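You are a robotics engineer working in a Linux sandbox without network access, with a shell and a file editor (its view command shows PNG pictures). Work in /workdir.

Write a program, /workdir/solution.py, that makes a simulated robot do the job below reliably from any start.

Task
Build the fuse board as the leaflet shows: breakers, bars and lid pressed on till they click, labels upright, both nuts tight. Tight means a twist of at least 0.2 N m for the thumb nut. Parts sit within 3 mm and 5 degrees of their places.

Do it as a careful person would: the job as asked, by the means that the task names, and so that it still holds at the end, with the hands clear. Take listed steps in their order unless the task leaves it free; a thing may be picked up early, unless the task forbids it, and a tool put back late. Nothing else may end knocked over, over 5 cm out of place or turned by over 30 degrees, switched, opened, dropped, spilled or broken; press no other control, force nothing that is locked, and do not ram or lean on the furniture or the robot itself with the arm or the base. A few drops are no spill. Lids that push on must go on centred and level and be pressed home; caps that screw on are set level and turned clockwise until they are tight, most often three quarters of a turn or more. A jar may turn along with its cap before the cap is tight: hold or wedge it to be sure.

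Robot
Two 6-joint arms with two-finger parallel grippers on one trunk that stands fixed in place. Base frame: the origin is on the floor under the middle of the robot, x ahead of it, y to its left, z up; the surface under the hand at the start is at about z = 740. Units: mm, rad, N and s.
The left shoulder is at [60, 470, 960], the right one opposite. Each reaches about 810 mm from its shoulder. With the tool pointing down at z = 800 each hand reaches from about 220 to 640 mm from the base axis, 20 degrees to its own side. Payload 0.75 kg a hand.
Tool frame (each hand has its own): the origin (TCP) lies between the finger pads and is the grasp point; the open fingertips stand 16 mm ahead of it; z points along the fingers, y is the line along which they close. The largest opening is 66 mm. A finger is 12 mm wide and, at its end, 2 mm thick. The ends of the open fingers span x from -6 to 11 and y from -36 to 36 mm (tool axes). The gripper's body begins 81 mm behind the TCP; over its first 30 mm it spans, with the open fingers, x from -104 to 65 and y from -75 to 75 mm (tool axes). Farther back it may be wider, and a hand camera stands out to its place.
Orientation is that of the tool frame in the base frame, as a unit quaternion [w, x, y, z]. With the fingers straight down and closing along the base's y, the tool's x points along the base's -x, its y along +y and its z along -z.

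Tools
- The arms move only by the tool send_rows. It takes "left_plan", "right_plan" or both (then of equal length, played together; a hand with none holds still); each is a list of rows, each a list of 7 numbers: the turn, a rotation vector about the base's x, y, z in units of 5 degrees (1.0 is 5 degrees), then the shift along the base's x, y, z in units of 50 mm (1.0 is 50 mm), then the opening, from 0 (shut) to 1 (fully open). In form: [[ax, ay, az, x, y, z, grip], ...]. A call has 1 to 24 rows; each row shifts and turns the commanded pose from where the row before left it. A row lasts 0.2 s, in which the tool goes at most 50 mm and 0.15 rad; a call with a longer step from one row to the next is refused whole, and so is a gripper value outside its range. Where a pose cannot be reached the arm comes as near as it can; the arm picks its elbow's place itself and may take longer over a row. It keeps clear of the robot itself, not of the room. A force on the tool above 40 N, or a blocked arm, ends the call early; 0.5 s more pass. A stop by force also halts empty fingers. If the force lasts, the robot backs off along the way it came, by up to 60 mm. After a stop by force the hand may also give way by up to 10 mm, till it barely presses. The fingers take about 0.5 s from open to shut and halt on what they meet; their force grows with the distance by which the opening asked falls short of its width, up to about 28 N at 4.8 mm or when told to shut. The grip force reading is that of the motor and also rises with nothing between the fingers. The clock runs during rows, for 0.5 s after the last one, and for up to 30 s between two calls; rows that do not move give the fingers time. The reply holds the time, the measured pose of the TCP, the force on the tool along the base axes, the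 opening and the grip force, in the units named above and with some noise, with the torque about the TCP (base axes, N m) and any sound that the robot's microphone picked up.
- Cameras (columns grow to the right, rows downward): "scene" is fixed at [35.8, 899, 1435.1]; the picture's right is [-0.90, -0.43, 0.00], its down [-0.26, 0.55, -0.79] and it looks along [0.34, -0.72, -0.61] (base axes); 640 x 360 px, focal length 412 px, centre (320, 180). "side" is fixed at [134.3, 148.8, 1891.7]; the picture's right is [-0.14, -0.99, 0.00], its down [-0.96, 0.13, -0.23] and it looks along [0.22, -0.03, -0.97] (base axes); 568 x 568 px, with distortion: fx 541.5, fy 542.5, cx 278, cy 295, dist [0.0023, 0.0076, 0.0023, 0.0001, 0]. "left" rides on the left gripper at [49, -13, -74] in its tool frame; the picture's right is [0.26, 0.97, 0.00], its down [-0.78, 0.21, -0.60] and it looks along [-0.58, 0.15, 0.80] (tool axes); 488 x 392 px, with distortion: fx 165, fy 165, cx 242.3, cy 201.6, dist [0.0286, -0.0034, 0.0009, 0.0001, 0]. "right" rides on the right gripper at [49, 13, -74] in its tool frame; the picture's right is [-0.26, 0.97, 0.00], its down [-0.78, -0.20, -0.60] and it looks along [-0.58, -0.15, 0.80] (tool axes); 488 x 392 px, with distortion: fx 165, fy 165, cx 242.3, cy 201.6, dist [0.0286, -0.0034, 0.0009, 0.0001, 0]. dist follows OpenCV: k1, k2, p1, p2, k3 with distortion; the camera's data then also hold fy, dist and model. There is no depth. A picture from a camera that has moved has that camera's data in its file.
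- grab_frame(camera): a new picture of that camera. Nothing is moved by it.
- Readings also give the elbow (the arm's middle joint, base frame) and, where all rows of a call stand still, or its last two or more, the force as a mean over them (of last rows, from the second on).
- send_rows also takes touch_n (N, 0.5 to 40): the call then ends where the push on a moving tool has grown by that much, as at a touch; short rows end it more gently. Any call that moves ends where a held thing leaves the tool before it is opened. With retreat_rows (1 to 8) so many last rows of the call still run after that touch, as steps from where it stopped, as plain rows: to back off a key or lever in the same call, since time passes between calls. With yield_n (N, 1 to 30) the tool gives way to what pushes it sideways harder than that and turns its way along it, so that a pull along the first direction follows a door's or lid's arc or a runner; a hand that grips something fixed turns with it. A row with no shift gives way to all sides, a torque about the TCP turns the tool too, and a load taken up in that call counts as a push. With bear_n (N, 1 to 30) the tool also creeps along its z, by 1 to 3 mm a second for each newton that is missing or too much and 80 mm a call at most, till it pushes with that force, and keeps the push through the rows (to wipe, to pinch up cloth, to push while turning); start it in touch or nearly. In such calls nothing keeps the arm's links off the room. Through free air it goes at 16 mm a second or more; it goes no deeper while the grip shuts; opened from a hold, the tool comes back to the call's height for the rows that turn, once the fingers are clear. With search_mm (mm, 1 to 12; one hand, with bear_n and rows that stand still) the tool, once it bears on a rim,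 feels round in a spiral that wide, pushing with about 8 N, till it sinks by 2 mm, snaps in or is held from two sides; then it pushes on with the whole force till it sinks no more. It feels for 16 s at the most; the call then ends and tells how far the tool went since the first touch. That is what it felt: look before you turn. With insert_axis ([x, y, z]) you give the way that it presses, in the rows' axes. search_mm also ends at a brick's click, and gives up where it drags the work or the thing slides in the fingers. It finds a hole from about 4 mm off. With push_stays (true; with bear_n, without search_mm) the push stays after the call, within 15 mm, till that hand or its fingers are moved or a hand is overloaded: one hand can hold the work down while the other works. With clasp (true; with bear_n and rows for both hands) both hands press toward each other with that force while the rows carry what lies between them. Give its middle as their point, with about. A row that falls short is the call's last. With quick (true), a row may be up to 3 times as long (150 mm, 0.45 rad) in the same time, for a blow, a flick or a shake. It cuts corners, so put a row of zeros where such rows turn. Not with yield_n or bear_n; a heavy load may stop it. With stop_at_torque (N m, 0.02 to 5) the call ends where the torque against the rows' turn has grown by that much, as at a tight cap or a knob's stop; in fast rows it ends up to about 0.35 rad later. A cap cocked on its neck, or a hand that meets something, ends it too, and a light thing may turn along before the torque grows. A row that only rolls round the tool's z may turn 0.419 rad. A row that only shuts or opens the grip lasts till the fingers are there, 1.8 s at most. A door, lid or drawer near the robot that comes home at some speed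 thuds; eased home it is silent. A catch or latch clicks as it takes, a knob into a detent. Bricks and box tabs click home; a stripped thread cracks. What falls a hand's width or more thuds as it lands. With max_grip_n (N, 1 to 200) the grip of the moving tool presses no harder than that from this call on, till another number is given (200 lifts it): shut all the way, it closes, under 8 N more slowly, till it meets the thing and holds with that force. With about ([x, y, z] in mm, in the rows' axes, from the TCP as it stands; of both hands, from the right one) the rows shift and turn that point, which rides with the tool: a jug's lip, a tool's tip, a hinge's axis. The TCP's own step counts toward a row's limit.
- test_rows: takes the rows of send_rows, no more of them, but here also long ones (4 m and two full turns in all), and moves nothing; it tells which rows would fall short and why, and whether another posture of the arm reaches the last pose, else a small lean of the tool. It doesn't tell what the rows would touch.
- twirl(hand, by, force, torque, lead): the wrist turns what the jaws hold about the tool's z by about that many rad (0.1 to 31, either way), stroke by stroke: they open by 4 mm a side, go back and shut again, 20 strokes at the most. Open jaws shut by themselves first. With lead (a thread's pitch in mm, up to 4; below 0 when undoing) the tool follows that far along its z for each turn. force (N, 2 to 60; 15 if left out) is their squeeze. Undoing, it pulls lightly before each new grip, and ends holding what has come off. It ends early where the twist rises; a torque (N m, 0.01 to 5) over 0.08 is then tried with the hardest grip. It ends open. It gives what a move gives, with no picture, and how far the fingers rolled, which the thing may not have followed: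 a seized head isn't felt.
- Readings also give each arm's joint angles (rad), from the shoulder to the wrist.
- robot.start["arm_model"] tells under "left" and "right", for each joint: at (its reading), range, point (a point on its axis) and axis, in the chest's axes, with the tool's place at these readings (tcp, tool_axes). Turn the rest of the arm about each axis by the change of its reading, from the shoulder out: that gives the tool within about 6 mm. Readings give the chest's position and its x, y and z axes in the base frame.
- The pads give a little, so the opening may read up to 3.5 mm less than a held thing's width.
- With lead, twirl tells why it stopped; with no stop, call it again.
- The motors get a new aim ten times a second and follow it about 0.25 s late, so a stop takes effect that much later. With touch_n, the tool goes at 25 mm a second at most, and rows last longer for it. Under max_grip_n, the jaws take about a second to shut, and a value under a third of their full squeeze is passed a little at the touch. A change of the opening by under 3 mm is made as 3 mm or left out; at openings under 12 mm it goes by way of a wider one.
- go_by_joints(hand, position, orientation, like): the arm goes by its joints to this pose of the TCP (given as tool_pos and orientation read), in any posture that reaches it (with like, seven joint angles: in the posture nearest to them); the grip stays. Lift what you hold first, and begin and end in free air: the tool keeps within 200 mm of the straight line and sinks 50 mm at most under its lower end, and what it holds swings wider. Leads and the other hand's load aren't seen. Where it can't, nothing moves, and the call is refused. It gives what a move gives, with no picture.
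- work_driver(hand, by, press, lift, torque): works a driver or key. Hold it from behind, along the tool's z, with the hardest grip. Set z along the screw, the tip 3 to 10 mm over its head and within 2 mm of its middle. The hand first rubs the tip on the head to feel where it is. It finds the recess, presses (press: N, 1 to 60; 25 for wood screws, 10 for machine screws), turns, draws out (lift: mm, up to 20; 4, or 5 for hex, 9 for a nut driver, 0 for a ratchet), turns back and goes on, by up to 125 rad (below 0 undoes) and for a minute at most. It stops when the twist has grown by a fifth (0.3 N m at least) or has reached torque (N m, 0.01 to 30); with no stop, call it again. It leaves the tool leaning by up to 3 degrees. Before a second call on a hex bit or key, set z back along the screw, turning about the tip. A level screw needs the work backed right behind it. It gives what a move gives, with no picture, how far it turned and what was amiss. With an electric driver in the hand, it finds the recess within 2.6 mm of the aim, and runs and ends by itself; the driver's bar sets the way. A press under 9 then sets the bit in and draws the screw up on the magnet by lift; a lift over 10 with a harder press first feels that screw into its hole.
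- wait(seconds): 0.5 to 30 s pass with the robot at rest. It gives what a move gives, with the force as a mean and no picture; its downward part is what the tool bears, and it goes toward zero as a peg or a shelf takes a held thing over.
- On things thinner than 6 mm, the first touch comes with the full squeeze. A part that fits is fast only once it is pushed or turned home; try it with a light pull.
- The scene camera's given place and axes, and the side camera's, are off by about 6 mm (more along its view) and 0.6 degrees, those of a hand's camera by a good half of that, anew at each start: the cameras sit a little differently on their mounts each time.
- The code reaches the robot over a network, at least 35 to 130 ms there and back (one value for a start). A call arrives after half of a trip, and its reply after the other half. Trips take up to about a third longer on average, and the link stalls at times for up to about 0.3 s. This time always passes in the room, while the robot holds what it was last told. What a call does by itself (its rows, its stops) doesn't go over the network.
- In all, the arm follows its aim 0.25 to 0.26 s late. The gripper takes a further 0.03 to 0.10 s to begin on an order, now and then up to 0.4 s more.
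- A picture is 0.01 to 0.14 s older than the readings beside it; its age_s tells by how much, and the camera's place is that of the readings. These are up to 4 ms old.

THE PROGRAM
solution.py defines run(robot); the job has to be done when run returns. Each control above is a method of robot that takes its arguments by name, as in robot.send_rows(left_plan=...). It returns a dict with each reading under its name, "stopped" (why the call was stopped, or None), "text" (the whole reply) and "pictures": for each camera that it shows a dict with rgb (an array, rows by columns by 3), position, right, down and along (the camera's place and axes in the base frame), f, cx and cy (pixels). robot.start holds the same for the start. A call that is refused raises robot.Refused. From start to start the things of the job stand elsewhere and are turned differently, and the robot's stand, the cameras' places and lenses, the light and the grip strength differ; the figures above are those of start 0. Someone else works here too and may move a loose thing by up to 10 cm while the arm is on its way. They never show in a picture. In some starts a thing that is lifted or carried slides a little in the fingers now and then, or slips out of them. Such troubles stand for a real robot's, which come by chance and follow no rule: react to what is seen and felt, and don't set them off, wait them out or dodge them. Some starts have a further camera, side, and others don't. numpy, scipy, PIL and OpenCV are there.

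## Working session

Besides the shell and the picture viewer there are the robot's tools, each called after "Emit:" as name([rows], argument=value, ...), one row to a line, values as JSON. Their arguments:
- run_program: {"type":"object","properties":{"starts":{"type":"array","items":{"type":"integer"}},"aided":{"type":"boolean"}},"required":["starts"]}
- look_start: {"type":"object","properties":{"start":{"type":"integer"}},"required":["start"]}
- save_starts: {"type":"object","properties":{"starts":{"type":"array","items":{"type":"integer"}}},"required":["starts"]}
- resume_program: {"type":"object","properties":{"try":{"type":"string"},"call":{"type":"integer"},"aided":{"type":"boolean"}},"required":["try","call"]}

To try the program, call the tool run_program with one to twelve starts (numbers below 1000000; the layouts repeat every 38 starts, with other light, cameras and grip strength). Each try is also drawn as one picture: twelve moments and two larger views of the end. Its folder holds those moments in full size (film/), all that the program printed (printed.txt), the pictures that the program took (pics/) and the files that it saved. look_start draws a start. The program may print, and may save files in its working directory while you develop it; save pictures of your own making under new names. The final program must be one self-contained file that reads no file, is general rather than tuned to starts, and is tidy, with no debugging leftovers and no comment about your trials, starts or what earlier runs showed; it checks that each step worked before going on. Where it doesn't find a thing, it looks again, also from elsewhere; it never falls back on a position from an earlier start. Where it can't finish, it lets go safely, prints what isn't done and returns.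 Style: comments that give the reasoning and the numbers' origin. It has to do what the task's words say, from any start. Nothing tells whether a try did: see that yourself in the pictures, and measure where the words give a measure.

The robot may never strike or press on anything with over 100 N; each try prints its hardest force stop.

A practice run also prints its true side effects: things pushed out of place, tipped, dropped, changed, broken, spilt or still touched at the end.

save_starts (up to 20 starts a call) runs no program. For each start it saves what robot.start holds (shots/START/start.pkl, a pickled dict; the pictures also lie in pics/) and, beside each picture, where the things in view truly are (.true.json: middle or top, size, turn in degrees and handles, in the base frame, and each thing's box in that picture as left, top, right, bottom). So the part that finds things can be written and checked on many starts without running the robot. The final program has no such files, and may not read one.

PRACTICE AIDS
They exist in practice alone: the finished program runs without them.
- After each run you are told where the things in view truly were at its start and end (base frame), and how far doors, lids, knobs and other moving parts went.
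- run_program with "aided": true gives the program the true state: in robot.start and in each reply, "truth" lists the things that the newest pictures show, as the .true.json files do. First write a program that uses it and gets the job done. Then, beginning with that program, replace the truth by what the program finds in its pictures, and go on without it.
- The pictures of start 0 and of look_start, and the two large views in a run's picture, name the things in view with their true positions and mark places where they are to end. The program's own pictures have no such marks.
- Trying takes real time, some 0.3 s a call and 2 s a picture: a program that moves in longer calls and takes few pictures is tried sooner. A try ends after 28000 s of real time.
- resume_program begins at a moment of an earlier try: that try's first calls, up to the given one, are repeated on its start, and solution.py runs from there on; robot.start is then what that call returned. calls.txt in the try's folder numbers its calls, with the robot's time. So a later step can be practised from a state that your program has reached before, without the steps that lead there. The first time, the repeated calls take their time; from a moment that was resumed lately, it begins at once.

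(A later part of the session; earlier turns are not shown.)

```bash
cd /workdir; wc -l src/*; cat src/70_job*
```

```text
    84 src/10_base.py
   118 src/20_shape.py
   122 src/25_parts.py
   286 src/30_sight.py
   133 src/35_belief.py
   119 src/40_arm.py
   169 src/45_scene.py
   296 src/47_find.py
    61 src/48_room.py
   201 src/50_motion.py
   233 src/60_plan.py
   714 src/70_job.py
  2536 total


# ---------------------------------------------------------------- the job

# By kind, in mm over the seat: where it is lined up; for each rim on its way, where it can catch on it and below
# which it is past it; and where the fingers must have room to let it go. Then whether it clicks.
Fit = collections.namedtuple('Fit', 'over rims loose clicks')
FITS = {'grommet': Fit(45, [(23, 16)], 2, False), 'comb': Fit(42, [(8.3, 6)], 6, True),
        'sleeve': Fit(75, [(53, 49)], 2, False), 'cover': Fit(45, [(13, 6.5)], 2, False),
        'nut': Fit(35, [(10.6, 9.6)], 7, False), 'lid': Fit(36, [(5.1, 8)], 2, True),
        **{kind: Fit(34, [(8.8, 6.5)], 3, True) for kind in ('neutral', 'earth')},
        **{kind: Fit(85, [(33.3, 28), (7.4, 7.4)], 2, True) for kind in MODULES}}
# A module passes its first rim this far aside, clear of its neighbour and of the comb's trough.
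MODULE_ASIDE = np.array([2, -3, 0])
# Breakers click at about 20 N, the bars, the comb and the lid at 25 N. Friction in the joints takes a third off
# these pushes, and the robot stops by itself at 40 N.
PUSHES = 12, 20, 28, 36, 44, 52
# Shut on nothing, the jaws read less than this; the thinnest hold is 7 mm.
EMPTY = 3
# The twist reads up to 0.19 N m on a free nut and 0.26 or more on a tight one, on which the pads then slip.
# That is about 6.2 turns from where the nut stands on the thread's end.
TWIST, NUT_TURNS, PITCH = 0.24, 6.2, 1.2
# At full stretch the arms are too weak to click a bar in. They are strong enough if the housing is no further
# ahead than this, and either in front of the robot's middle or at least so far to one side.
NEAR_X, NEAR_Y = 530, 100
# The places on the mat at which the first pictures are aimed, then those for a further search.
SURVEY = ([('right', x, y) for x, y in ((0, -400), (-200, -400), (-200, -180), (-40, -200))]
          + [('left', x, y) for x, y in ((-70, 60), (-200, 70), (-200, 330), (0, 330))])
BEAT = np.array([(x, y, 0) for x in (-220, -70, 80) for y in (-400, -250, -90, 70, 230, 390)], float)


def way_out(T):
    """As near to straight up as the open fingers can go without brushing what is between them."""
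    return unit(Z - T[:3, 1] * T[2, 1])


def groove_shade(view, grommet):
    """How bright the middle of a grommet's top is beside its flanges: 1.05 or more, but 0.85 in the groove that
    only its underside has."""
    strips = np.array([[(x, y, 22.4) for y in range(-8, 9)] for x in (-4.2, 0, 4.2)])
    left, middle, right = view.read(view.project(place(grommet.T, strips))).mean(2)
    return np.median(2 * (middle + 0.5) / (left + right + 1))


def misfit(part, seat):
    """How far a part is from its seat: across and upward in mm, and in degrees."""
    shift = part.middle - place(seat.T, part.shape.middle)
    return norm(shift[:2]), shift[2], norm(gap(nearest_alike(part.kind, part.T, seat.T), seat.T)[3:]) / DEG


class Job:
    def __init__(self, robot):
        self.robot, self.scene = robot, Scene(robot.start)
        self.belief, self.housing = self.scene.belief, self.scene.housing
        self.arms = {name: Arm(robot, self.scene, name) for name in self.scene.hands}
        self.parked, self.in_hand, self.chances = set(), None, 0

    @property
    def sky(self):
        """The room for long moves: above all that may stand on the table."""
        return Room(self.scene.hazards + [Thing('clutter', np.eye(4))])

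    @property
    def clicked(self):
        """Whether a click was heard since this step began."""
        return any(arm.clicks for arm in self.arms.values())

    # ------------------------------------------------------------ moving about

    def park(self, arm):
        if arm.name not in self.parked:
            arm.travel(self.scene.base.T @ pose(DOWN, (300, -450 * arm.tool.side, 1030)), self.sky, OPEN)
            self.parked.add(arm.name)

    def use(self, name):
        """An arm to work with, once the other is out of its way."""
        self.park(self.arms['left' if name == 'right' else 'right'])
        self.parked.discard(name)
        return self.arms[name]

    # ------------------------------------------------------------ looking

    def view_from(self, point, sight, charge, name=None):
        """Takes a hand, the named one if it can, to where a point lies at sight in its frame. Returns its arm."""
        planner = Planner(self.scene)
        wanted = [other == name if name else other not in self.parked for other in planner.names]
        name, T = planner.pointing(point, sight, OPEN, charge - np.c_[wanted] * (20 if name else 2))
        arm = self.use(name)
        arm.travel(T, self.sky, OPEN)
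        return arm

    def view_of(self, point, heading, name=None):
        """A view from 180 mm above, with the camera facing about that way."""
        return self.view_from(point, Z * 180, 3 * ATTITUDES[:, :2, 0] @ (np.cos(heading), np.sin(heading)), name)

    def view_aslant(self, point, name):
        """A close view between the open fingers, about 50 degrees off the vertical."""
        sight = np.array([-35, 0, 55])
        return self.view_from(point, sight, 25 * np.abs(ATTITUDES[:, 2] @ unit(sight) + 0.65), name)

    def survey(self):
        scene, shots, evidence = self.scene, [], []
        for name, arm in self.arms.items():
            scene.see(arm.hand, self.robot.start['pictures'][name])
            arm.sync()
        for name, x, y in SURVEY:
            arm = self.view_of(np.array([x, y, 0]), 0, name)
            picture = self.robot.grab_frame(camera=arm.name)['pictures'][arm.name]
            scene.see(arm.hand, picture)
            shots.append((arm.hand, arm.tool.q, picture))
        # The first pictures are fitted once more with all that the later ones taught about the arms.
        for hand, q, picture in shots:
            hand.tool.q = q
            view = scene.see(hand, picture).view
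            view.freeze()
            evidence.append(Evidence(view))
        for arm in self.arms.values():
            arm.note(arm.reply)
        scene.surveyed = True
        Search(scene, evidence).find(scene.parts)
        self.seek(scene.parts, np.array([80, -330, 0]), 3, evidence)

    def seek(self, parts, near, views, evidence=()):
        """Looks for lost parts from ever new places, beginning near a point."""
        evidence, near = list(evidence), np.zeros(3) if near is None else near * (1, 1, 0)
        places = [near, near] + 2 * list(BEAT[np.argsort(norm(BEAT - near, axis=1))])
        for k, point in enumerate(places[:views]):
            if all(part.local is not None for part in parts):
                return
            try:
                view = self.view_of(point, 2.4 * k + dice.normal(0, 0.3)).look().view
            except Trouble:
                continue
            view.freeze()
            evidence.append(Evidence(view))
            if len(evidence) > 1:
                Search(self.scene, evidence[-4:], fallen=True).find(self.scene.lost)

    def retrieve(self, part):
        """Seeks a lost part where it was last seen, then where it may have been taken for another, then all over."""
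        self.seek([part], part.last, 2)
        for other in self.scene.loose:
            if part.local is None and other.local is not None and TELLTALE[other.kind] == TELLTALE[part.kind]:
                with contextlib.suppress(Trouble):
                    self.revisit(other)
                self.seek([other], other.last, 2)
        self.seek([part], part.last, 2 + 2 * len(BEAT))

    def search(self, view, unknown):
        """A search in one view for some parts, with all other things in their places."""
        search = Search(self.scene, [Evidence(view)], fallen=True)
        search.explain([thing for thing in self.scene.things if thing not in unknown])
        return search

    def look(self, arm):
        """Takes a picture. Parts that are lost, or have gone from their places, are sought in it."""
        edges = arm.look()
        doubtful = [part for part in self.scene.loose if part is not self.in_hand
                    and edges.agreement(part)[1] < 0.25 * edges.agreement(part)[0] - 5]
        if doubtful or self.scene.lost:
            search = self.search(edges.view, doubtful)
            for part in doubtful:
                if search.judge(part)[0] < -CLEAR_GAIN:
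                    part.lose()
            search.find(self.scene.lost, (0.55,))
        return edges

    def confirm(self, part, edges, *guesses):
        """Seeks a part in a picture: where it is thought to be, then at some other poses, then all over."""
        search, T, before = self.search(edges.view, [part]), part.T, self.belief.memory()
        share, (gain, area, _, _) = edge_share(part, edges.agreement(part)), search.judge(part)
        plausible = gain > 0 and (search.likeliest(part) == T).all()
        if plausible and share > 0.5:
            return
        # With its paint there but few of its edges, it stays where it is unless it fits clearly better elsewhere.
        least = share + 0.08 if plausible and gain > 0.25 * area and share > 0.25 else 0
        part.lose()
        if not any(search.judge(Thing(part.kind, guess))[0] > 0 and search.take(part, guess, max(least, 0.45))
                   for guess in (T, *guesses)):
            search.find([part], sorted({max(bar, least) for bar in BARS}, reverse=True))
        if least and part.local is None:
            self.belief.recall(before)

    def revisit(self, part):
        """Goes to look at a part. Tells whether it is where it was thought to be."""
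        T = part.T
        self.belief.loosen(part, spreads(2, 3))
        self.confirm(part, self.look(self.view_of(part.middle, dice.uniform(0, 7))))
        return part.local is not None and norm(gap(T, nearest_alike(part.kind, part.T, T)) / spreads(4, 8)) < 1

    def check_hold(self, arm):
        """Looks how the part now lies in the fingers. That it has slid far is believed only if it fits clearly better."""
        part, belief = arm.hand.held, self.belief
        if arm.hand.opening < EMPTY:
            raise Trouble(f'the {part.kind} is no longer in the hand')
        belief.loosen(part, spreads((0.7, 0.2, 0.7), (0.6, 1.2, 0.6)), PADS)
        edges = self.look(arm)
        (shown, matched), before = edges.agreement(part), belief.memory()
        if matched < 0.6 * shown:
            belief.loosen(part, spreads((5, 1.5, 5), (3, 9, 3)), PADS)
            belief.seek(edges.view, self.scene.things, [part], 0.8)
            shown, again = belief.fit([edges.view], self.scene.things, [part])[0].agreement(part)
            if again < max(1.5 * matched + 5, 0.45 * shown):
                belief.recall(before)
        return edges.view

    def touched(self, arm):
        """A push bends the arm in ways that its readings don't tell. The mat can slide, and the housing on it."""
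        self.belief.loosen(arm.tool, np.repeat([0, 0.003], 6))
        self.belief.loosen(self.scene.base, spreads((0.4, 0.4, 0), (0, 0, 0.04)))
        self.belief.loosen(self.housing, spreads((0.3, 0.3, 0), (0, 0, 0.1)))

    # ------------------------------------------------------------ picking and placing

    def grip(self, arm, T, width, room):
        """Comes down to T from above it and shuts the jaws on something so wide."""
        leeway = room.leeway(T[None], np.array([min(width + PLAY, OPEN)]))[0]
        # The spare room is shared between the fingers' insides and outsides.
        opening, height = width + PLAY + (0, 2, 4, 7, 10)[leeway], (arm.tool.T - T)[:3, 3] @ way_out(T)
        arm.line(shifted(T, way_out(T) * 0.75 * height), speed=10, opening=opening)
        arm.line(T, speed=10)
        if norm(gap(arm.tool.T, T)[:3]) > 2:
            arm.line(T, speed=10)
        blocked = norm(gap(arm.tool.T, T)[:3]) > 4.5
        if not blocked:
            arm.jaws(0)
        # The pads give by up to 3.5 mm.
        if blocked or not -5 < arm.hand.opening - width < 3:
            self.withdraw(arm, opening, room)
            raise Trouble('the fingers missed their hold')

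    def withdraw(self, arm, opening, room):
        arm.jaws(opening)
        arm.line(arm.above(arm.tool.T, room, HOVER, way_out(arm.tool.T)), speed=16)

    def pick(self, leg):
        arm, part = self.use(leg.hand), leg.part
        part.local = leg.start
        # Unless this leg works, another grasp is liked better next time.
        part.failed.append((leg.hand, leg.grasp))
        T = part.T @ leg.grasp
        arm.travel(arm.above(T, Planner(self.scene, part).room, HOVER, way_out(T)), self.sky, OPEN)
        self.belief.loosen(part, spreads((2, 2, 0), (0, 0, 3)))
        self.confirm(part, self.look(arm))
        if part.local is not None:
            part.local = nearest_alike(part.kind, part.T, leg.start)
        if part.local is None or (np.abs(gap(T, part.T @ leg.grasp)) > spreads(10, 12)).any():
            raise Trouble(f'the {part.kind} is not where it was')
        room = Planner(self.scene, part).room
        self.grip(arm, part.T @ leg.grasp, leg.width, room)
        # The jaws bring the part to their middle and square to the pads; along them it stays as it lay.
        planned, axis = leg.grasp @ pose(p=PADS), leg.grasp[:3, 1]
        shift, turn = gap(planned, inv(part.T) @ arm.tool.T @ pose(p=PADS)).reshape(2, 3)
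        part.local = pose(p=PADS) @ inv(nudged(planned, np.r_[shift - axis * (axis @ shift), axis * (axis @ turn)]))
        part.parent, arm.hand.held = arm.tool, part
        self.belief.admit(part, spreads((0.8, 0.4, 0.8), (0.6, 1, 0.6)), PADS)
        return arm, room

    def release(self, arm, room, spare):
        part = arm.hand.held
        with contextlib.suppress(Stop):
            arm.press(arm.tool.T, 0, rows=2, rest=0)
        part.local, part.parent, arm.hand.held = part.T, self.scene.bench, None
        self.belief.admit(part, spreads(1.5, 3))
        self.withdraw(arm, arm.hand.opening + spare, room)

    def put(self, arm, spot, room):
        part = arm.hand.held
        arm.travel(arm.above(spot @ inv(part.local), room, 25), self.sky)
        self.check_hold(arm)
        if Planner(self.scene, part).room.headroom(place(spot, part.shape.skin), 0, 0) < -3:
            raise Trouble(f'the place for the {part.kind} is taken')
        arm.line(*shifted(spot, np.outer((15, -1.5), Z)) @ inv(part.local), speed=9, touch=True)
        if part.middle[2] - place(spot, part.shape.middle)[2] > 5:
            raise Trouble(f'something is under the {part.kind}')
        self.release(arm, room, PLAY + 4)
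        part.local = room.settle(part.shape, SET_DOWN.get(part.kind, UPRIGHT), part.T[None])[0]
        self.belief.admit(part, RESTING)

    def carry(self, leg):
        """Takes a part to another place on the mat."""
< truncated lines 296-441 >
...ets it go."""
        part = arm.hand.held
        fit, module = FITS[part.kind], part.kind in MODULES

        def off():
            return (part.T - seat.T)[:3, 3]

        def at(height, shift=0):
            # To turn the wrist for an error that moves no corner by 0.6 mm would do more harm than good.
            near = norm(gap(part.T, seat.T)[3:]) * part.shape.radius < 0.6
            return pose((part if near else seat).T[:3, :3], seat.T[:3, 3] + Z * height + shift) @ inv(part.local)

        def check():
            view = self.check_hold(arm)
            T, body = at(fit.loose), RADII > 10
            if not arm.reaches(T) or room.headroom(place(T, balls_at(arm.hand.opening)[body]), RADII[body] - 3, 0) < 0:
                raise Trouble(f'the {part.kind} has turned in the fingers')
            return view

        def line_up():
            """Comes over the seat, as high as the arm reaches. Returns where the way down begins."""
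            aside = MODULE_ASIDE * module
            height = next((h for h in range(fit.over, int(fit.rims[0][0]) + 18, -4) if arm.reaches(at(h, 1.5 * aside))),
                          fit.rims[0][0] + 18)
            arm.travel(at(height, 1.5 * aside), self.sky)
            view = check()
            # Should the light mislead, the grommet is turned back, since it has to look darker each time.
            if part.kind == 'grommet' and groove_shade(view, part) < 0.95 - 0.13 * part.upsets:
                part.local, part.upsets = part.local @ overturned('grommet'), part.upsets + 1
                raise Trouble('the grommet is upside down')
            return at(height - 8, aside)

        def dip(start, entry, shift):
            arm.line(start, at(entry + 10, shift), speed=12)
            check()
            arm.line(at(entry + 5, shift), speed=4)
            if norm((off() - shift)[:2]) > 1.1:
                arm.line(at(entry + 3, shift), speed=4)
            arm.line(at(entry + 1, shift), at(max(entry - 10, 2 if module else -1), shift), speed=4, touch=True)

        def sink():
            """The rest of the way from below the last rim. Tells whether the part may be let go."""
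            if off()[2] > 9 and not module:
                arm.line(at(off()[2] - 4), at(-1), speed=6, touch=True)
            if module and not -1.5 < off()[1] < 2.5:
                return False
            # The comb is held off its middle, so it is pressed in later, as is what overloaded the arm before.
            if fit.clicks and part.kind != 'comb' and off()[2] < 10 and not overloaded:
                self.push(arm, at(0))
            elif off()[2] > 2:
                arm.press(shifted(at(0), Z * off()[2]), 5)
            # A module that goes down without a click has slid out of its slot along the rail.
            if module and not self.clicked and off()[2] < 1.5 and abs(off()[1]) > 1.2:
                return False
            if part.shape.radius > 25 and not self.clicked:
                # With one end caught, a long part turns in the fingers, which then go down as if it were in.
                self.touched(arm)
                check()
            return off()[2] < max(fit.loose + 1.5, 6.5 * module, 5) and norm(gap(part.T, seat.T)[3:5]) * part.shape.radius < 2.5

        # The arm is too soft to slide a part about on a rim, so one that catches is lifted and tried again.
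        rims, aim, misses, overloaded = [], np.zeros(3), 0, False
        while not self.clicked:
            if misses > 13:
                raise Trouble(f'the {part.kind} does not go into its seat')
            try:
                if rims:
                    start = shifted(arm.tool.T, Z * max(rims[0][0] + 8 - off()[2], 1))
                else:
                    rims, start = list(fit.rims), line_up()
                (entry, inside), shift = rims[0], aim + MODULE_ASIDE * (len(rims) > 1)
                dip(start, entry, shift)
                # Heights are known only to a millimetre or two, so the bound gives a little with every miss.
                if off()[2] < inside + 0.2 * misses:
                    if len(rims) > 1:
                        rims, aim = rims[1:], np.zeros(3)
                        continue
                    if sink():
                        break
                # A caught part slides a little. The next try starts half that way back, and further out on a spiral.
                spiral = spin(2, 2.4 * misses) @ X * 0.45 * np.sqrt(misses + 1)
                aim, misses = spiral + np.clip(shift - off(), -3, 3) * (0.5, 0.5, 0), misses + 1
            except Stop:
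                rims, misses, overloaded = [], misses + 5, True
            self.touched(arm)
        self.release(arm, room, PLAY + 1)

    def thumb(self, part):
        """Presses a part that lies in its seat with the shut fingertips. Returns the arm that did it."""
        top = (4, 0, NOSE_TOP) if part.kind in MODULES else (0, 0, 2 * part.shape.middle[2])
        planner = Planner(self.scene)
        name, T = planner.pointing(place(part.T, top) + Z * 5, FINGERTIP, 0, 0, rise=30, pushing=2)
        arm, grasp = self.use(name), inv(part.T) @ shifted(T, -Z * 5)
        arm.travel(arm.above(T, planner.room, 20), self.sky, 0)
        self.look(arm)
        with contextlib.suppress(Stop):
            arm.line(shifted(part.T @ grasp, Z * 12), part.T @ grasp, speed=7, touch=True)
            self.push(arm, shifted(part.T @ grasp, -Z * 5), PUSHES if FITS[part.kind].clicks else PUSHES[:1])
            arm.press(arm.tool.T, 0, rows=2, rest=0)
        arm.line(arm.above(arm.tool.T, planner.room, HOVER), speed=16)
        self.belief.loosen(part, spreads((0.5, 0.5, 3), 2))
        return arm

    def lies_in(self, arm, part, seat):
        """Looks whether a part that was let go is over its seat and below the rim."""
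        self.confirm(part, self.look(arm), shifted(seat.T, Z * FITS[part.kind].loose))
        if part.local is None:
            raise Trouble(f'the {part.kind} is not to be seen at its seat')
        if misfit(part, seat)[1] > (9.5 if part.kind == 'nut' else 1):
            # A picture from above tells little of heights.
            self.belief.loosen(part, spreads((0, 0, 1.5), 0))
            self.look(self.view_aslant(part.middle, arm.name))
        across, up, turn = misfit(part, seat)
        return across < 4.5 and turn < 14 and up < FITS[part.kind].rims[-1][1] + 1.5

    def bout(self, arm, nut, stroke):
        """Turns a nut by about two turns, stroke by stroke, or till it has turned hard twice running."""
        begun = nut.turns
        while True:
            poses = stroke()
            late, speed = nut.turns + len(poses) / 72 > NUT_TURNS - 0.6, 44 if poses[0, 2, 2] < -0.99 else 34
            # Near the end, the twist is read every 25 degrees. Till the thread has caught, the nut is pressed down.
            pieces, force = np.array_split(poses[1:], (len(poses) - 1) // 5 if late else 1), -Z * 4 * (nut.turns < 1.5)
            for piece in pieces:
                # A tight nut may roll out of the pads of a leaning hand, which ends the move; that counts as hard.
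                hard, nut.hard = nut.hard, nut.hard + late
                arm.follow(arm.tool.joints(piece), speed, 2 * (piece is pieces[0]), opening=0, force=force, touch=True)
                nut.hard = (hard + 1) * (arm.twist > TWIST)
                if abs(arm.hand.opening - 25) > 3:
                    raise Trouble('the fingers missed the nut')
                nut.local = shifted(nut.local, -Z * PITCH * len(piece) / 72 * (nut.turns < NUT_TURNS))
                nut.turns += len(piece) / 72
                if nut.hard > 1:
                    return
            if force.any():
                arm.press(arm.tool.T, 0, rows=1, rest=0)
            if nut.turns > begun + 1.9:
                return
            arm.follow(arm.tool.joints(stroke()[::-1]), 44, pause=2, rest=0, opening=NUT_OPENING)

    def screw(self, nut, seat):
        """Turns a nut down on its stud, with a look before each bout. Tells whether it is tight."""
        planner = Planner(self.scene, nut)
        name, poses = planner.strokes(seat.T)
        arm, poses = self.use(name), inv(seat.T) @ poses

        def stroke():
            return shifted(seat.T @ poses, Z * np.clip(misfit(nut, seat)[1], 0, 8))

        while nut.hard < 2 and nut.turns < NUT_TURNS + 1.5:
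            arm.travel(arm.above(stroke()[0], planner.room, 25), self.sky, NUT_OPENING)
            self.touched(arm)
            self.belief.loosen(nut, spreads((0.3, 0.3, 0.7), 0))
            if self.search(self.look(arm).view, [nut]).judge(nut)[0] < -CLEAR_GAIN and nut.turns < 4:
                nut.local, nut.parent, nut.turns = None, self.scene.bench, None
                raise Trouble('the nut has fallen off its stud')
            arm.line(shifted(stroke()[0], Z * 15), stroke()[0], speed=12)
            try:
                self.bout(arm, nut, stroke)
            finally:
                arm.jaws(NUT_OPENING)
                arm.line(shifted(arm.tool.T, Z * 28), speed=14)
        hard, nut.hard = nut.hard > 1, 0
        if hard and nut.turns > NUT_TURNS - 0.7:
            return True
        # The count and the twist disagree, so its height decides. If it stays down however far the hand turns,
        # then weak pads slip on it.
        self.belief.loosen(nut, spreads((0, 0, 4), 0))
        self.look(self.view_aslant(nut.middle, name))
        up = misfit(nut, seat)[1]
        nut.turns, nut.downs = NUT_TURNS - max(up, 0) / PITCH, nut.downs + (up < 1.5)
        if up > 6 and not hard:
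            # It has not caught the thread.
            nut.local, nut.parent, nut.turns = nut.T, self.scene.bench, None
            self.belief.admit(nut, spreads(2, 3))
        return up < 1.5 and (hard or nut.downs > 1)

    def finish(self, arm, part, seat):
        """Checks a part that was let go at its seat, and does what is left to do. Tells whether it is home."""
        for presses in range(3):
            if self.clicked or not self.lies_in(arm, part, seat):
                return self.clicked
            across, up, turn = misfit(part, seat)
            if part.kind == 'nut':
                # From now on it is only turned: to pull at it would lift the housing.
                part.local, part.parent, part.turns = shifted(seat.local, Z * 7.5), self.housing, 0
                self.belief.admit(part, spreads((0.3, 0.3, 1), 0.5))
                return self.screw(part, seat)
            down = up < (1.8 if part.kind == 'grommet' else 2.5) and turn < min(5, 3 / part.shape.radius / DEG)
            if down and not FITS[part.kind].clicks:
                return True
            # What a press has not helped is taken out again. The cover is open where the thumb would press.
            if presses == (2 if FITS[part.kind].clicks and not down else 1) or part.kind in ('cover', 'sleeve'):
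                break
            arm = self.thumb(part)
        if part.kind == 'grommet' and 1.8 < up < 5:
            # Its groove is 3 mm deep, so it stands on its head.
            part.local = part.T @ overturned('grommet')
        return False

    # ------------------------------------------------------------ the steps

    def plan(self, parts, seat):
        fit = FITS[parts[0].kind]
        for skews in SKEWS:
            leg = min((Planner(self.scene, part).first_leg(shifted(seat.T, Z * fit.loose), fit.over, fit.clicks, skews)
                       for part in parts), key=lambda leg: leg.cost)
            if np.isfinite(leg.cost):
                break
        return leg

    def candidates(self, kind):
        """The part that was begun with, or else all of its kind that aren't built in; sought if none is known."""
        parts = [self.in_hand] if self.in_hand else [p for p in self.scene.parts if p.kind == kind and p.seat is None]
        if all(part.local is None for part in parts):
            self.retrieve(parts[0])
        return [part for part in parts if part.local is not None]

    def advance(self, parts, seat):
        """Takes one of some like parts one leg further. Tells whether it is then home."""
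        if parts[0].turns is not None:
            return self.screw(parts[0], seat)
        if self.chances and misfit(parts[0], seat)[0] < 10:
            # It was left at its seat when something went wrong, and may only need a press.
            chances, self.chances = self.chances, self.chances - 1
            home = self.finish(self.view_of(parts[0].middle, chances * 2), parts[0], seat)
            self.chances = 0
            return home
        leg = self.plan(parts, seat)
        if not np.isfinite(leg.cost):
            self.make_room(leg.part, seat)
            return False
        part = self.in_hand = leg.part
        if not leg.last:
            self.carry(leg)
            return False
        arm, room = self.pick(leg)
        seat = Frame(nearest_alike(part.kind, seat.local, inv(self.housing.T) @ leg.goal), self.housing)
        self.chances = 2
        self.insert(arm, seat, room)
        home, self.chances = self.finish(arm, part, seat), 0
        return home

    def mount(self, kind, seat):
        """One step of the leaflet. Tells whether it is done."""
        self.in_hand, self.chances = None, 0
        for arm in self.arms.values():
            arm.clicks = 0
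        for _ in range(16):
            parts = self.candidates(kind)
            if not parts:
                print(f'No {kind} is to be seen.')
                break
            try:
                home = self.advance(parts, seat)
            except Trouble as trouble:
                print(f'{kind}: {trouble}')
                self.recover()
                home = self.clicked
            if home:
                part = self.in_hand
                part.local, part.parent, part.seat = seat.local, self.housing, seat
                self.belief.admit(part, spreads((0.5, 1, 0.5), 0.5))
                return True
        return False

    def build(self):
        left, scene = list(SEATS), self.scene
        try:
            self.survey()
            x, y, z = home = inv(scene.base.T)[:3, 3]
            aside = 0 if abs(y) < NEAR_Y / 4 else np.sign(y) * max(abs(y), NEAR_Y)
            self.move_mat(self.housing, np.array([min(x, NEAR_X), aside, z]))
            while left and self.mount(left[0][0], Frame(left[0][1], self.housing)):
                left.pop(0)
            # The mat goes back where it was, by a fin of the cover if that is on.
            self.move_mat(next((thing for thing in scene.built if thing.kind == 'cover'), self.housing), home)
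        except Trouble as trouble:
            print(trouble)
        for arm in self.arms.values():
            self.let_go(arm)
            with contextlib.suppress(Trouble):
                self.park(arm)
        print('Not done: ' + ', '.join(kind for kind, _ in left) if left else 'The fuse board is built.')


def run(robot):
    Job(robot).build()
```

```bash
cd /workdir; cat src/45_scene* src/35_belief*
```

```text
# ---------------------------------------------------------------- the scene

def first_gain(picture):
    """A guess at the gains that take out a camera's colour cast: the palest things in view are white."""
    pixels = np.asarray(picture['rgb'], float)[::3, ::3].reshape(-1, 3)
    pale = pixels.min(1)
    return RGB[COLOUR['white']] / np.median(pixels[pale >= np.percentile(pale, 96)], 0)


class Hand:
    """What is known of one hand: its pose, the place of its camera, its opening and what it holds."""

    def __init__(self, name, scene, start):
        self.name, self.tool = name, Tool(1 if name == 'right' else -1, scene.base)
        self.mount = Frame(inv(read_pose(start, name)) @ camera_pose(start['pictures'][name]), self.tool)
        self.opening, self.held, self.gain, self.pictures, self.seen_at = OPEN, None, None, 0, np.zeros(6)
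        # The joints read 1 to 3 degrees off; the camera sits some 3 mm and 0.3 degrees off its drawn place.
        scene.belief.admit(self.tool, np.repeat([2 * DEG, WANDER], 6))
        scene.belief.admit(self.mount, spreads((3, 2, 4), 0.35))

    def fingers(self):
        """Both blades, then the coarser parts of the gripper, which only serve to mask what they hide."""
        sides = [(side, pose(p=Y * side * self.opening / 2)) for side in (1, -1)]
        return ([Thing(('blade', side), T, self.tool, plain=False) for side, T in sides]
                + [Thing(('knuckle', side), T, self.tool, plain=False) for side, T in sides]
                + [Thing('palm', np.eye(4), self.tool, plain=False)])


class Part(Thing):
    """A part of the board. Its pose is None while it isn't found. It remembers the grasps that failed on it."""

    def __init__(self, kind):
        super().__init__(kind)
        self.seat, self.last, self.failed = None, None, []
        # For a grommet: how often it was found upside down.
        self.upsets = 0
        # For a nut: its turns on the stud, how often running it has turned hard, and how often it was seen down.
        self.turns, self.hard, self.downs = None, 0, 0

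    def lose(self):
        self.last, self.local = self.last if self.local is None else self.middle, None


class Scene:
    """All things in the mat's frame, whose origin lies under the middle of the housing."""

    def __init__(self, start):
        self.belief, self.bench = Belief(), Frame(np.eye(4))
        # The housing stands within the left arm's reach, on a level table whose top is at z = 740.
        self.base = Frame(pose(p=(-560, -90, -748)))
        self.belief.admit(self.base, spreads((45, 65, 3), (0.1, 0.1, 0.5)))
        self.mat, self.table, self.housing = (Thing(k, np.eye(4), self.bench) for k in ('mat', 'table', 'housing'))
        self.belief.admit(self.housing, spreads((1, 1, 0.1), (0.02, 0.02, 0.2)))
        self.belief.admit(self.table, spreads(0.01, 0.001))
        self.fixed, self.parts = [self.mat, self.table, self.housing], [Part(kind) for kind, _ in SEATS]
        # The leaflet stands behind the housing. It is only kept clear of, as is the robot's own trunk.
        self.leaflet = Thing('leaflet', pose(p=(165, -25, 0)), self.bench)
        self.hazards = [self.leaflet, Thing('trunk', np.eye(4), self.base)]
        self.hands, self.surveyed = {name: Hand(name, self, start) for name in ('left', 'right')}, False

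    @property
    def things(self):
        return self.fixed + [part for part in self.parts if part.local is not None]

    @property
    def loose(self):
        return [part for part in self.parts if part.local is not None and part.parent is self.bench]

    @property
    def beside_mat(self):
        return [part for part in self.loose if place(part.T, part.shape.hull)[:, 2].min() < -3]

    @property
    def lost(self):
        return [part for part in self.parts if part.local is None]

    @property
    def built(self):
        return self.fixed + [part for part in self.parts if part.seat is not None]

    def share(self, edges):
        """How much of the edges of what is built was found; where little of them shows, it counts as a half."""
        shown, matched = sum(edges.agreement(thing) for thing in self.built)
        return (matched + 40) / (shown + 80)

    # Three reasons for a picture to fit badly. Each adds to the doubt and returns the things to seek as one.

    def arm_misjudged(self, hand):
        self.belief.loosen(hand.tool, np.repeat([0.7 * DEG, 0], 6))
        self.belief.loosen(hand.mount, spreads(0.5, 0.1))
        self.belief.loosen(self.base, spreads((4, 4, 1), (0.03, 0.03, 0.2)))
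        return self.built

    def mat_slid(self, hand):
        self.belief.loosen(hand.tool, np.repeat([0, 0.003], 6))
        self.belief.loosen(self.housing, spreads((1, 1, 0), (0, 0, 0.4)))
        for frame in self.base, self.table:
            self.belief.loosen(frame, spreads((10, 10, 0), (0, 0, 1.5)), np.zeros(3))
        return [thing for thing in self.built if thing is not self.table]

    def housing_slid(self, hand):
        self.belief.loosen(hand.tool, np.repeat([0, 0.003], 6))
        self.belief.loosen(self.housing, spreads((8, 8, 1), (0.7, 0.5, 4)))
        return [thing for thing in self.built if thing not in (self.mat, self.table)]

    def register(self, view, sought):
        """Finds things that move as one in a picture, while they are still much in doubt. Tells how well."""
        belief, found = self.belief, []
        before = belief.memory()
        for attempt in range(4 if self.surveyed else 12):
            belief.recall(before)
            # The cover passes for the housing in a blurred picture, so the search starts from several places.
            if attempt:
                belief.apply(dice.multivariate_normal(belief.moved, belief.P, check_valid='ignore'))
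            for step in (0.8, 0.25):
                belief.seek(view, self.things, sought, step)
            found.append((self.share(belief.fit([view], self.things, self.built, 4)[0]), belief.memory()))
            if found[-1][0] > 0.56:
                break
        share, after = max(found, key=lambda entry: entry[0])
        belief.recall(after if share > 0.42 else before)
        return share

    def see(self, hand, picture):
        """Corrects the hand and all things that its picture shows. Returns the edges that were sought.
        The camera's place is reckoned from the tool's reading, by which the arm is also steered."""
        belief, tool = self.belief, hand.tool
        kept = 0.9 * np.exp(-norm(tool.q - hand.seen_at) / 0.5)
        belief.fade(tool, np.repeat([1, kept], 6), WANDER)
        tool.wander, hand.seen_at = tool.wander * kept, tool.q
        view = View(picture, hand.mount, first_gain(picture) if hand.gain is None else hand.gain, hand.fingers())
        sought = self.things
        if hand.pictures == 0:
            belief.seek(view, [], view.riders[:2], 1.2)
            belief.fit([view], [], view.riders[:2], 3)
        if hand.pictures < 4 and hand.held is None:
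            sought += view.riders[:2]
        if belief.doubt(hand.mount, self.bench, place(view.T, Z * 200)) > 6:
            self.register(view, self.built)
        before = belief.memory()
        edges = belief.fit([view], self.things, sought)[0]
        share, after = self.share(edges), belief.memory()
        # With all in place, half of the edges or more are found; in the first pictures, from afar, fewer.
        if share < (0.45 if self.surveyed else 0.3):
            for reason in (self.mat_slid, self.housing_slid) if self.surveyed else (self.arm_misjudged,):
                belief.recall(before)
                if self.register(view, reason(hand)) > share + 0.13:
                    edges = belief.fit([view], self.things, sought)[0]
                    break
            else:
                belief.recall(after)
        if hand.pictures < 4:
            hand.gain = self.true_gain(view)
            view.balance(hand.gain)
        if hand.pictures < 2:
            # The first pictures are taken from afar, where a wrong edge is easily matched.
            self.arm_misjudged(hand)
        hand.pictures += 1
        return edges

    def true_gain(self, view):
        """The gains that give the mat its known colour, averaged with those of the pictures before."""
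        grid, _, colour, tones = view.render(self.things, 8)
        mat = colour == COLOUR['mat']
        if mat.sum() < 100:
            return view.gain
        return np.sqrt(view.gain * np.median(tones[mat] / (view.read(grid, view.raw)[mat] + 0.5), 0))
# ---------------------------------------------------------------- what is known, and how well

class Belief:
    """A Kalman filter over the corrections of frames. The frames hold the means; this holds their covariance."""

    def __init__(self):
        self.slots, self.P, self.moved = {}, np.zeros((0, 0)), np.zeros(0)

    def admit(self, frame, spread, pivot=None):
        """Takes a frame in, or forgets all that was known of it, and leaves it uncertain by spread."""
        if frame not in self.slots:
            self.slots[frame] = slice(len(self.P), len(self.P) + len(spread))
            self.P, self.moved = np.pad(self.P, (0, len(spread))), np.pad(self.moved, (0, len(spread)))
        slot = self.slots[frame]
        self.P[slot], self.P[:, slot] = 0, 0
        self.loosen(frame, spread, pivot)

    def loosen(self, frame, spread, pivot=None):
        """Adds to a frame's doubt. It may have turned about its origin, or about a pivot in its parent's frame."""
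        slot, root = self.slots[frame], np.diag(spread)
        if pivot is not None:
            root[:3, 3:] = np.cross(root[3:, 3:], frame.local[:3, 3] - pivot).T
        self.P[slot, slot] += root @ root.T

    def fade(self, frame, kept, spread):
        """Keeps only a share of what is known of each of a frame's numbers; the rest is drawn anew."""
        slot = self.slots[frame]
        self.P[slot] *= kept[:, None]
        self.P[:, slot] *= kept
        self.loosen(frame, spread * np.sqrt(1 - kept ** 2))

    def memory(self):
        return self.P.copy(), {frame: frame.mean for frame in self.slots}

    def recall(self, memory):
        self.P, self.moved[:] = memory[0].copy(), 0
        for frame, mean in memory[1].items():
            frame.mean = mean

    def twists(self, frame):
        """How each unknown moves a frame, through its own pose or those of its parents."""
        J = np.zeros((6, len(self.P)))
        while frame is not None:
            if frame in self.slots:
                J[:, self.slots[frame]] = frame.twists()
            frame = frame.parent
        return J

    def doubt(self, frame, other, point):
        """The standard deviation in mm of a point on one frame, seen from another."""
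        J = self.twists(frame) - self.twists(other)
        J = J[:3] + np.cross(J[3:].T, point).T
        return np.sqrt(np.trace(J @ self.P @ J.T))

    def apply(self, step):
        for frame, slot in self.slots.items():
            if frame.local is not None:
                frame.correct(step[slot])
        self.moved += step

    def lead(self, frame, other, T):
        """Starts the next fit with frame at pose T relative to other, by the likeliest corrections."""
        for _ in range(3):
            J, p = self.twists(frame) - self.twists(other), frame.T[:3, 3]
            J[:3] += np.cross(J[3:].T, p).T
            slack = np.diag(spreads(0.3, 0.1) ** 2)
            self.apply(self.P @ J.T @ np.linalg.solve(J @ self.P @ J.T + slack, gap(frame.T, other.T @ T)))

    def seek(self, view, things, sought, step, tries=1500):
        """A coarse search for things that move as one, over all the poses that their doubt allows."""
        edges, frame = Edges(view, things, sought), sought[0]
        if edges.sure.sum() < 25:
            return 0
        J, back = self.twists(frame) - self.twists(view.camera), inv(view.T)
        J[:3] += np.cross(J[3:].T, view.T[:3, 3]).T
        J = np.kron(np.eye(2), back[:3, :3]) @ J
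        root = np.linalg.cholesky(J @ self.P @ J.T + 1e-10 * np.eye(6))
        leaders, width = np.zeros((1, 6)), np.median(self.widths(edges, 60))
        for k in range(6):
            parents = leaders[np.arange(tries // 3 if k else tries) % len(leaders)]
            draws = np.vstack([leaders, parents + step * dice.normal(size=parents.shape)])
            moves = pose(rot(draws @ root[3:].T), draws @ root[:3].T)
            marks = edges.contrast(moves, np.clip(width * step / 5, 1.2, 7)) - 0.003 * dot(draws, draws)
            leaders, step = draws[np.argsort(-marks)[:24 >> k // 2]], step * (0.55 if k else 0.35)
        self.lead(frame, view.camera, moves[marks.argmax()] @ back @ frame.T)
        return marks.max()

    def fit(self, views, things, sought, widest=10.0, rounds=3):
        """Corrects all frames till the edges of the sought things lie on those in the views. Returns the edges."""
        eye, H = np.eye(len(self.P)), np.zeros_like(self.P)
        for k in range(rounds):
            if k in (0, rounds - 1):
                edges = [Edges(view, things, sought) for view in views]
            # The search is as wide as a point's place is in doubt, and narrows to 1.7 px in the last round.
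            widths = [1.7 * (self.widths(e, widest) / 1.7) ** (1 - k / (rounds - 1)) for e in edges]
            for e, width in zip(edges, widths):
                e.match(width)
            for _ in range(3):
                H, b = np.zeros_like(self.P), np.zeros(len(self.P))
                for e, width in zip(edges, widths):
                    self.gather(e, width, H, b)
                self.apply(np.linalg.solve(eye + self.P @ H, self.P @ (b + H @ self.moved)) - self.moved)
        self.P = np.linalg.solve(eye + self.P @ H, self.P)
        self.P = (self.P + self.P.T) / 2
        self.moved[:] = 0
        return edges

    def widths(self, edges, widest):
        edges.target = edges.aim()[1]
        J, camera = edges.errors()[1], self.twists(edges.view.camera)
        variance = np.zeros(len(J))
        for index in np.unique(edges.who):
            D, mine = self.twists(edges.cast[index]) - camera, edges.who == index
            variance[mine] = dot(J[mine] @ (D @ self.P @ D.T), J[mine])
        return np.clip(2 * np.sqrt(variance + 0.6), 1.7, widest)

    def gather(self, edges, width, H, b):
        """Adds one picture's share to the normal equations, thing by thing."""
        (error, J), camera = edges.errors(), self.twists(edges.view.camera)
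        # Neighbouring points err alike, so each counts as if good to 0.7 px; far matches count ever less.
        weight = edges.weight / 0.7 ** 2 / (1 + (error / (0.5 * width)) ** 2) ** 2
        for index in np.unique(edges.who):
            thing, mine = edges.cast[index], edges.who == index
            D = self.twists(thing) - camera
            info, push = J[mine].T @ (J[mine] * weight[mine, None]), -J[mine].T @ (weight * error)[mine]
            # Light and the shapes' faults bias a thing's edges as a whole, by about 0.15 mm.
            bias = np.diag([0.15] * 3 + [0.15 / thing.shape.radius] * 3)
            bias[:3, 3:] = np.cross(thing.middle, bias[3:, 3:]).T
            damp = np.linalg.inv(np.eye(6) + info @ bias @ bias.T)
            H += D.T @ (damp @ info) @ D
            b += D.T @ (damp @ push)
```

```bash
cd /workdir; sed -n 290,445p src/70_job.py
```

```text
    def set_aside(self, parts, point):
        """Takes the first of some parts that can be moved away from a point. Tells whether there was one."""
        for part in parts:
            try:
                leg = Planner(self.scene, part).leg_aside(point)
            except Trouble:
                continue
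            self.carry(leg)
            return True
        return False

    def recover(self):
        """Frees the hands: a part that has fallen counts as lost, one that is still held is put down.
        If it has turned in the fingers, they may have room only when it is let go a little above the mat."""
        for h, arm in enumerate(self.arms.values()):
            for height in (0, 0, 4, 8, 12):
                part = arm.hand.held
                if part is None or self.clicked:
                    break
                with contextlib.suppress(Trouble):
                    arm.jaws(0)
                    if arm.hand.opening < EMPTY:
                        part.lose()
                        arm.hand.held = None
                        break
                    planner, so_far = Planner(self.scene, part), np.where(np.arange(2) == h, 0, np.inf)[:, None]
                    grasp, width = inv(part.local)[None], np.array([arm.hand.opening])
                    self.put(arm, planner.any_spot(grasp, width, so_far, part.middle, height)[2], planner.room)
            self.let_go(arm)

    def let_go(self, arm):
        """Lowers a part that could not be put down properly onto whatever is under it, and opens the hand."""
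        part = arm.hand.held
        if part:
            room = Planner(self.scene, part).room
            height = room.headroom(place(part.T, part.shape.skin), 0, 0)
            with contextlib.suppress(Trouble):
                arm.line(shifted(arm.tool.T, -Z * max(height, 0)), speed=9, touch=True)
            with contextlib.suppress(Trouble):
                self.release(arm, room, PLAY + 2)

    def make_room(self, part, seat):
        """Moves a loose part that keeps the fingers from this one or from its seat, or else just the nearest."""
        if not self.revisit(part):
            raise Trouble(f'the {part.kind} is not where it was')
        planner, fit = Planner(self.scene, part), FITS[part.kind]
        seats = shifted(seat.T, Z * fit.loose) @ ways_round(part.kind)
        poses, rise = (planner.starts(), HOVER) if planner.can_hold(seats, fit.over) else (seats, fit.over)
        point, freeing = place(poses[0], part.shape.middle), []
        others = sorted((other for other in self.scene.loose if other is not part),
                        key=lambda other: other.shape.outside(place(inv(other.T), point)[None])[0])[:5]
        for other in others:
            T, other.local = other.local, None
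            freeing += [other] * int(Planner(self.scene, part).can_hold(poses, rise))
            other.local = T
        if not self.set_aside(freeing + others * (poses is not seats), point):
            raise Trouble(f'no hand can bring the {part.kind} to its seat')

    # ------------------------------------------------------------ sliding the mat

    def way_to(self, goal):
        """The level shift that takes the mat's origin to a place given in the base frame."""
        return place(self.scene.base.T, goal) * (1, 1, 0)

    def drag(self, arm, handle, grasp, goal):
        """Drags the mat by a thing on it, with a look after each step. The soft joints have to be led by a pull,
        which grows till the mat follows, at 15 to 20 N. A push downward keeps the housing between its stops."""
        base, way, pull = self.scene.base, unit(self.way_to(goal)), 8
        for _ in range(24):
            left, start = self.way_to(goal), arm.tool.T
            if left @ way < 5 or pull > 40:
                return
            step = unit(left) * min(norm(left), 15)
            try:
                arm.line(shifted(handle.T @ grasp, step), speed=5, force=unit(step) * pull - Z * 9, touch=True)
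            finally:
                moved = (arm.tool.T - start)[:3, 3] * (1, 1, 0)
                base.local = shifted(base.local, -moved)
                self.belief.loosen(base, spreads((0.3, 0.3, 0), (0, 0, 0.05)) * (norm(moved) + 3), handle.middle)
                self.touched(arm)
                arm.look()
            pull += 4 * ((left - self.way_to(goal)) @ unit(step) < 0.5 * norm(step))

    def slide(self, handle, goal):
        """Takes hold of a thing that is fast on the mat, and slides the mat. What is beside it stays behind."""
        scene, planner = self.scene, Planner(self.scene)
        name, grasp, width = planner.haul(handle, self.way_to(goal))
        arm, T = self.use(name), handle.T @ grasp
        arm.travel(arm.above(T, planner.room, HOVER, way_out(T)), self.sky, OPEN)
        self.look(arm)
        self.grip(arm, handle.T @ grasp, width, planner.room)
        staying = [scene.table, scene.leaflet] + scene.beside_mat
        for thing in staying:
            thing.fix_to(scene.base)
        try:
            self.drag(arm, handle, grasp, goal)
            arm.press(arm.tool.T, 0, rest=0)
        finally:
            for thing in staying:
                thing.fix_to(scene.bench)
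            self.withdraw(arm, width + PLAY + 2, Planner(scene).room)
        self.belief.loosen(self.housing, spreads((1, 1, 0), (0, 0, 0.4)))
        self.look(arm)
        for part in staying[2:]:
            if part.local is not None:
                self.revisit(part)

    def move_mat(self, handle, goal):
        """Brings the mat to within 20 mm of a place. What it could push off the table's edge is first put on it."""
        scene, sought = self.scene, []
        for _ in range(16):
            if norm(self.way_to(goal)) < 20:
                return
            unknown = [part for part in scene.lost if part not in sought and self.way_to(goal)[0] < -10]
            at_edge = [part for part in scene.beside_mat if part.middle[0] < MAT[0][0] + 30 and len(part.failed) < 4]
            try:
                if unknown:
                    sought.append(unknown[0])
                    self.retrieve(unknown[0])
                elif not self.set_aside(at_edge, self.housing.middle):
                    self.slide(handle, goal)
            except Trouble as trouble:
                print(f'mat: {trouble}')
                self.recover()

    # ------------------------------------------------------------ seating

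    def push(self, arm, T, forces=PUSHES):
        """Presses down at T, ever harder, till it clicks, the hand has slid past it or the arm can do no more."""
        self.touched(arm)
        for force in forces:
            height = (arm.tool.T - T)[2, 3]
            if self.clicked or height < -4 or arm.load > 33 or arm.aim[1] >= SHOULDER_END:
                break
            arm.press(shifted(T, Z * height), force)

    def insert(self, arm, seat, room):
        """Brings the held part into its seat, rim by rim, and lets it go."""
        part = arm.hand.held
        fit, module = FITS[part.kind], part.kind in MODULES

        def off():
            return (part.T - seat.T)[:3, 3]

        def at(height, shift=0):
            # To turn the wrist for an error that moves no corner by 0.6 mm would do more harm than good.
            near = norm(gap(part.T, seat.T)[3:]) * part.shape.radius < 0.6
            return pose((part if near else seat).T[:3, :3], seat.T[:3, 3] + Z * height + shift) @ inv(part.local)

        def check():
            view = self.check_hold(arm)
            T, body = at(fit.loose), RADII > 10
            if not arm.reaches(T) or room.headroom(place(T, balls_at(arm.hand.opening)[body]), RADII[body] - 3, 0) < 0:
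                raise Trouble(f'the {part.kind} has turned in the fingers')
            return view
```

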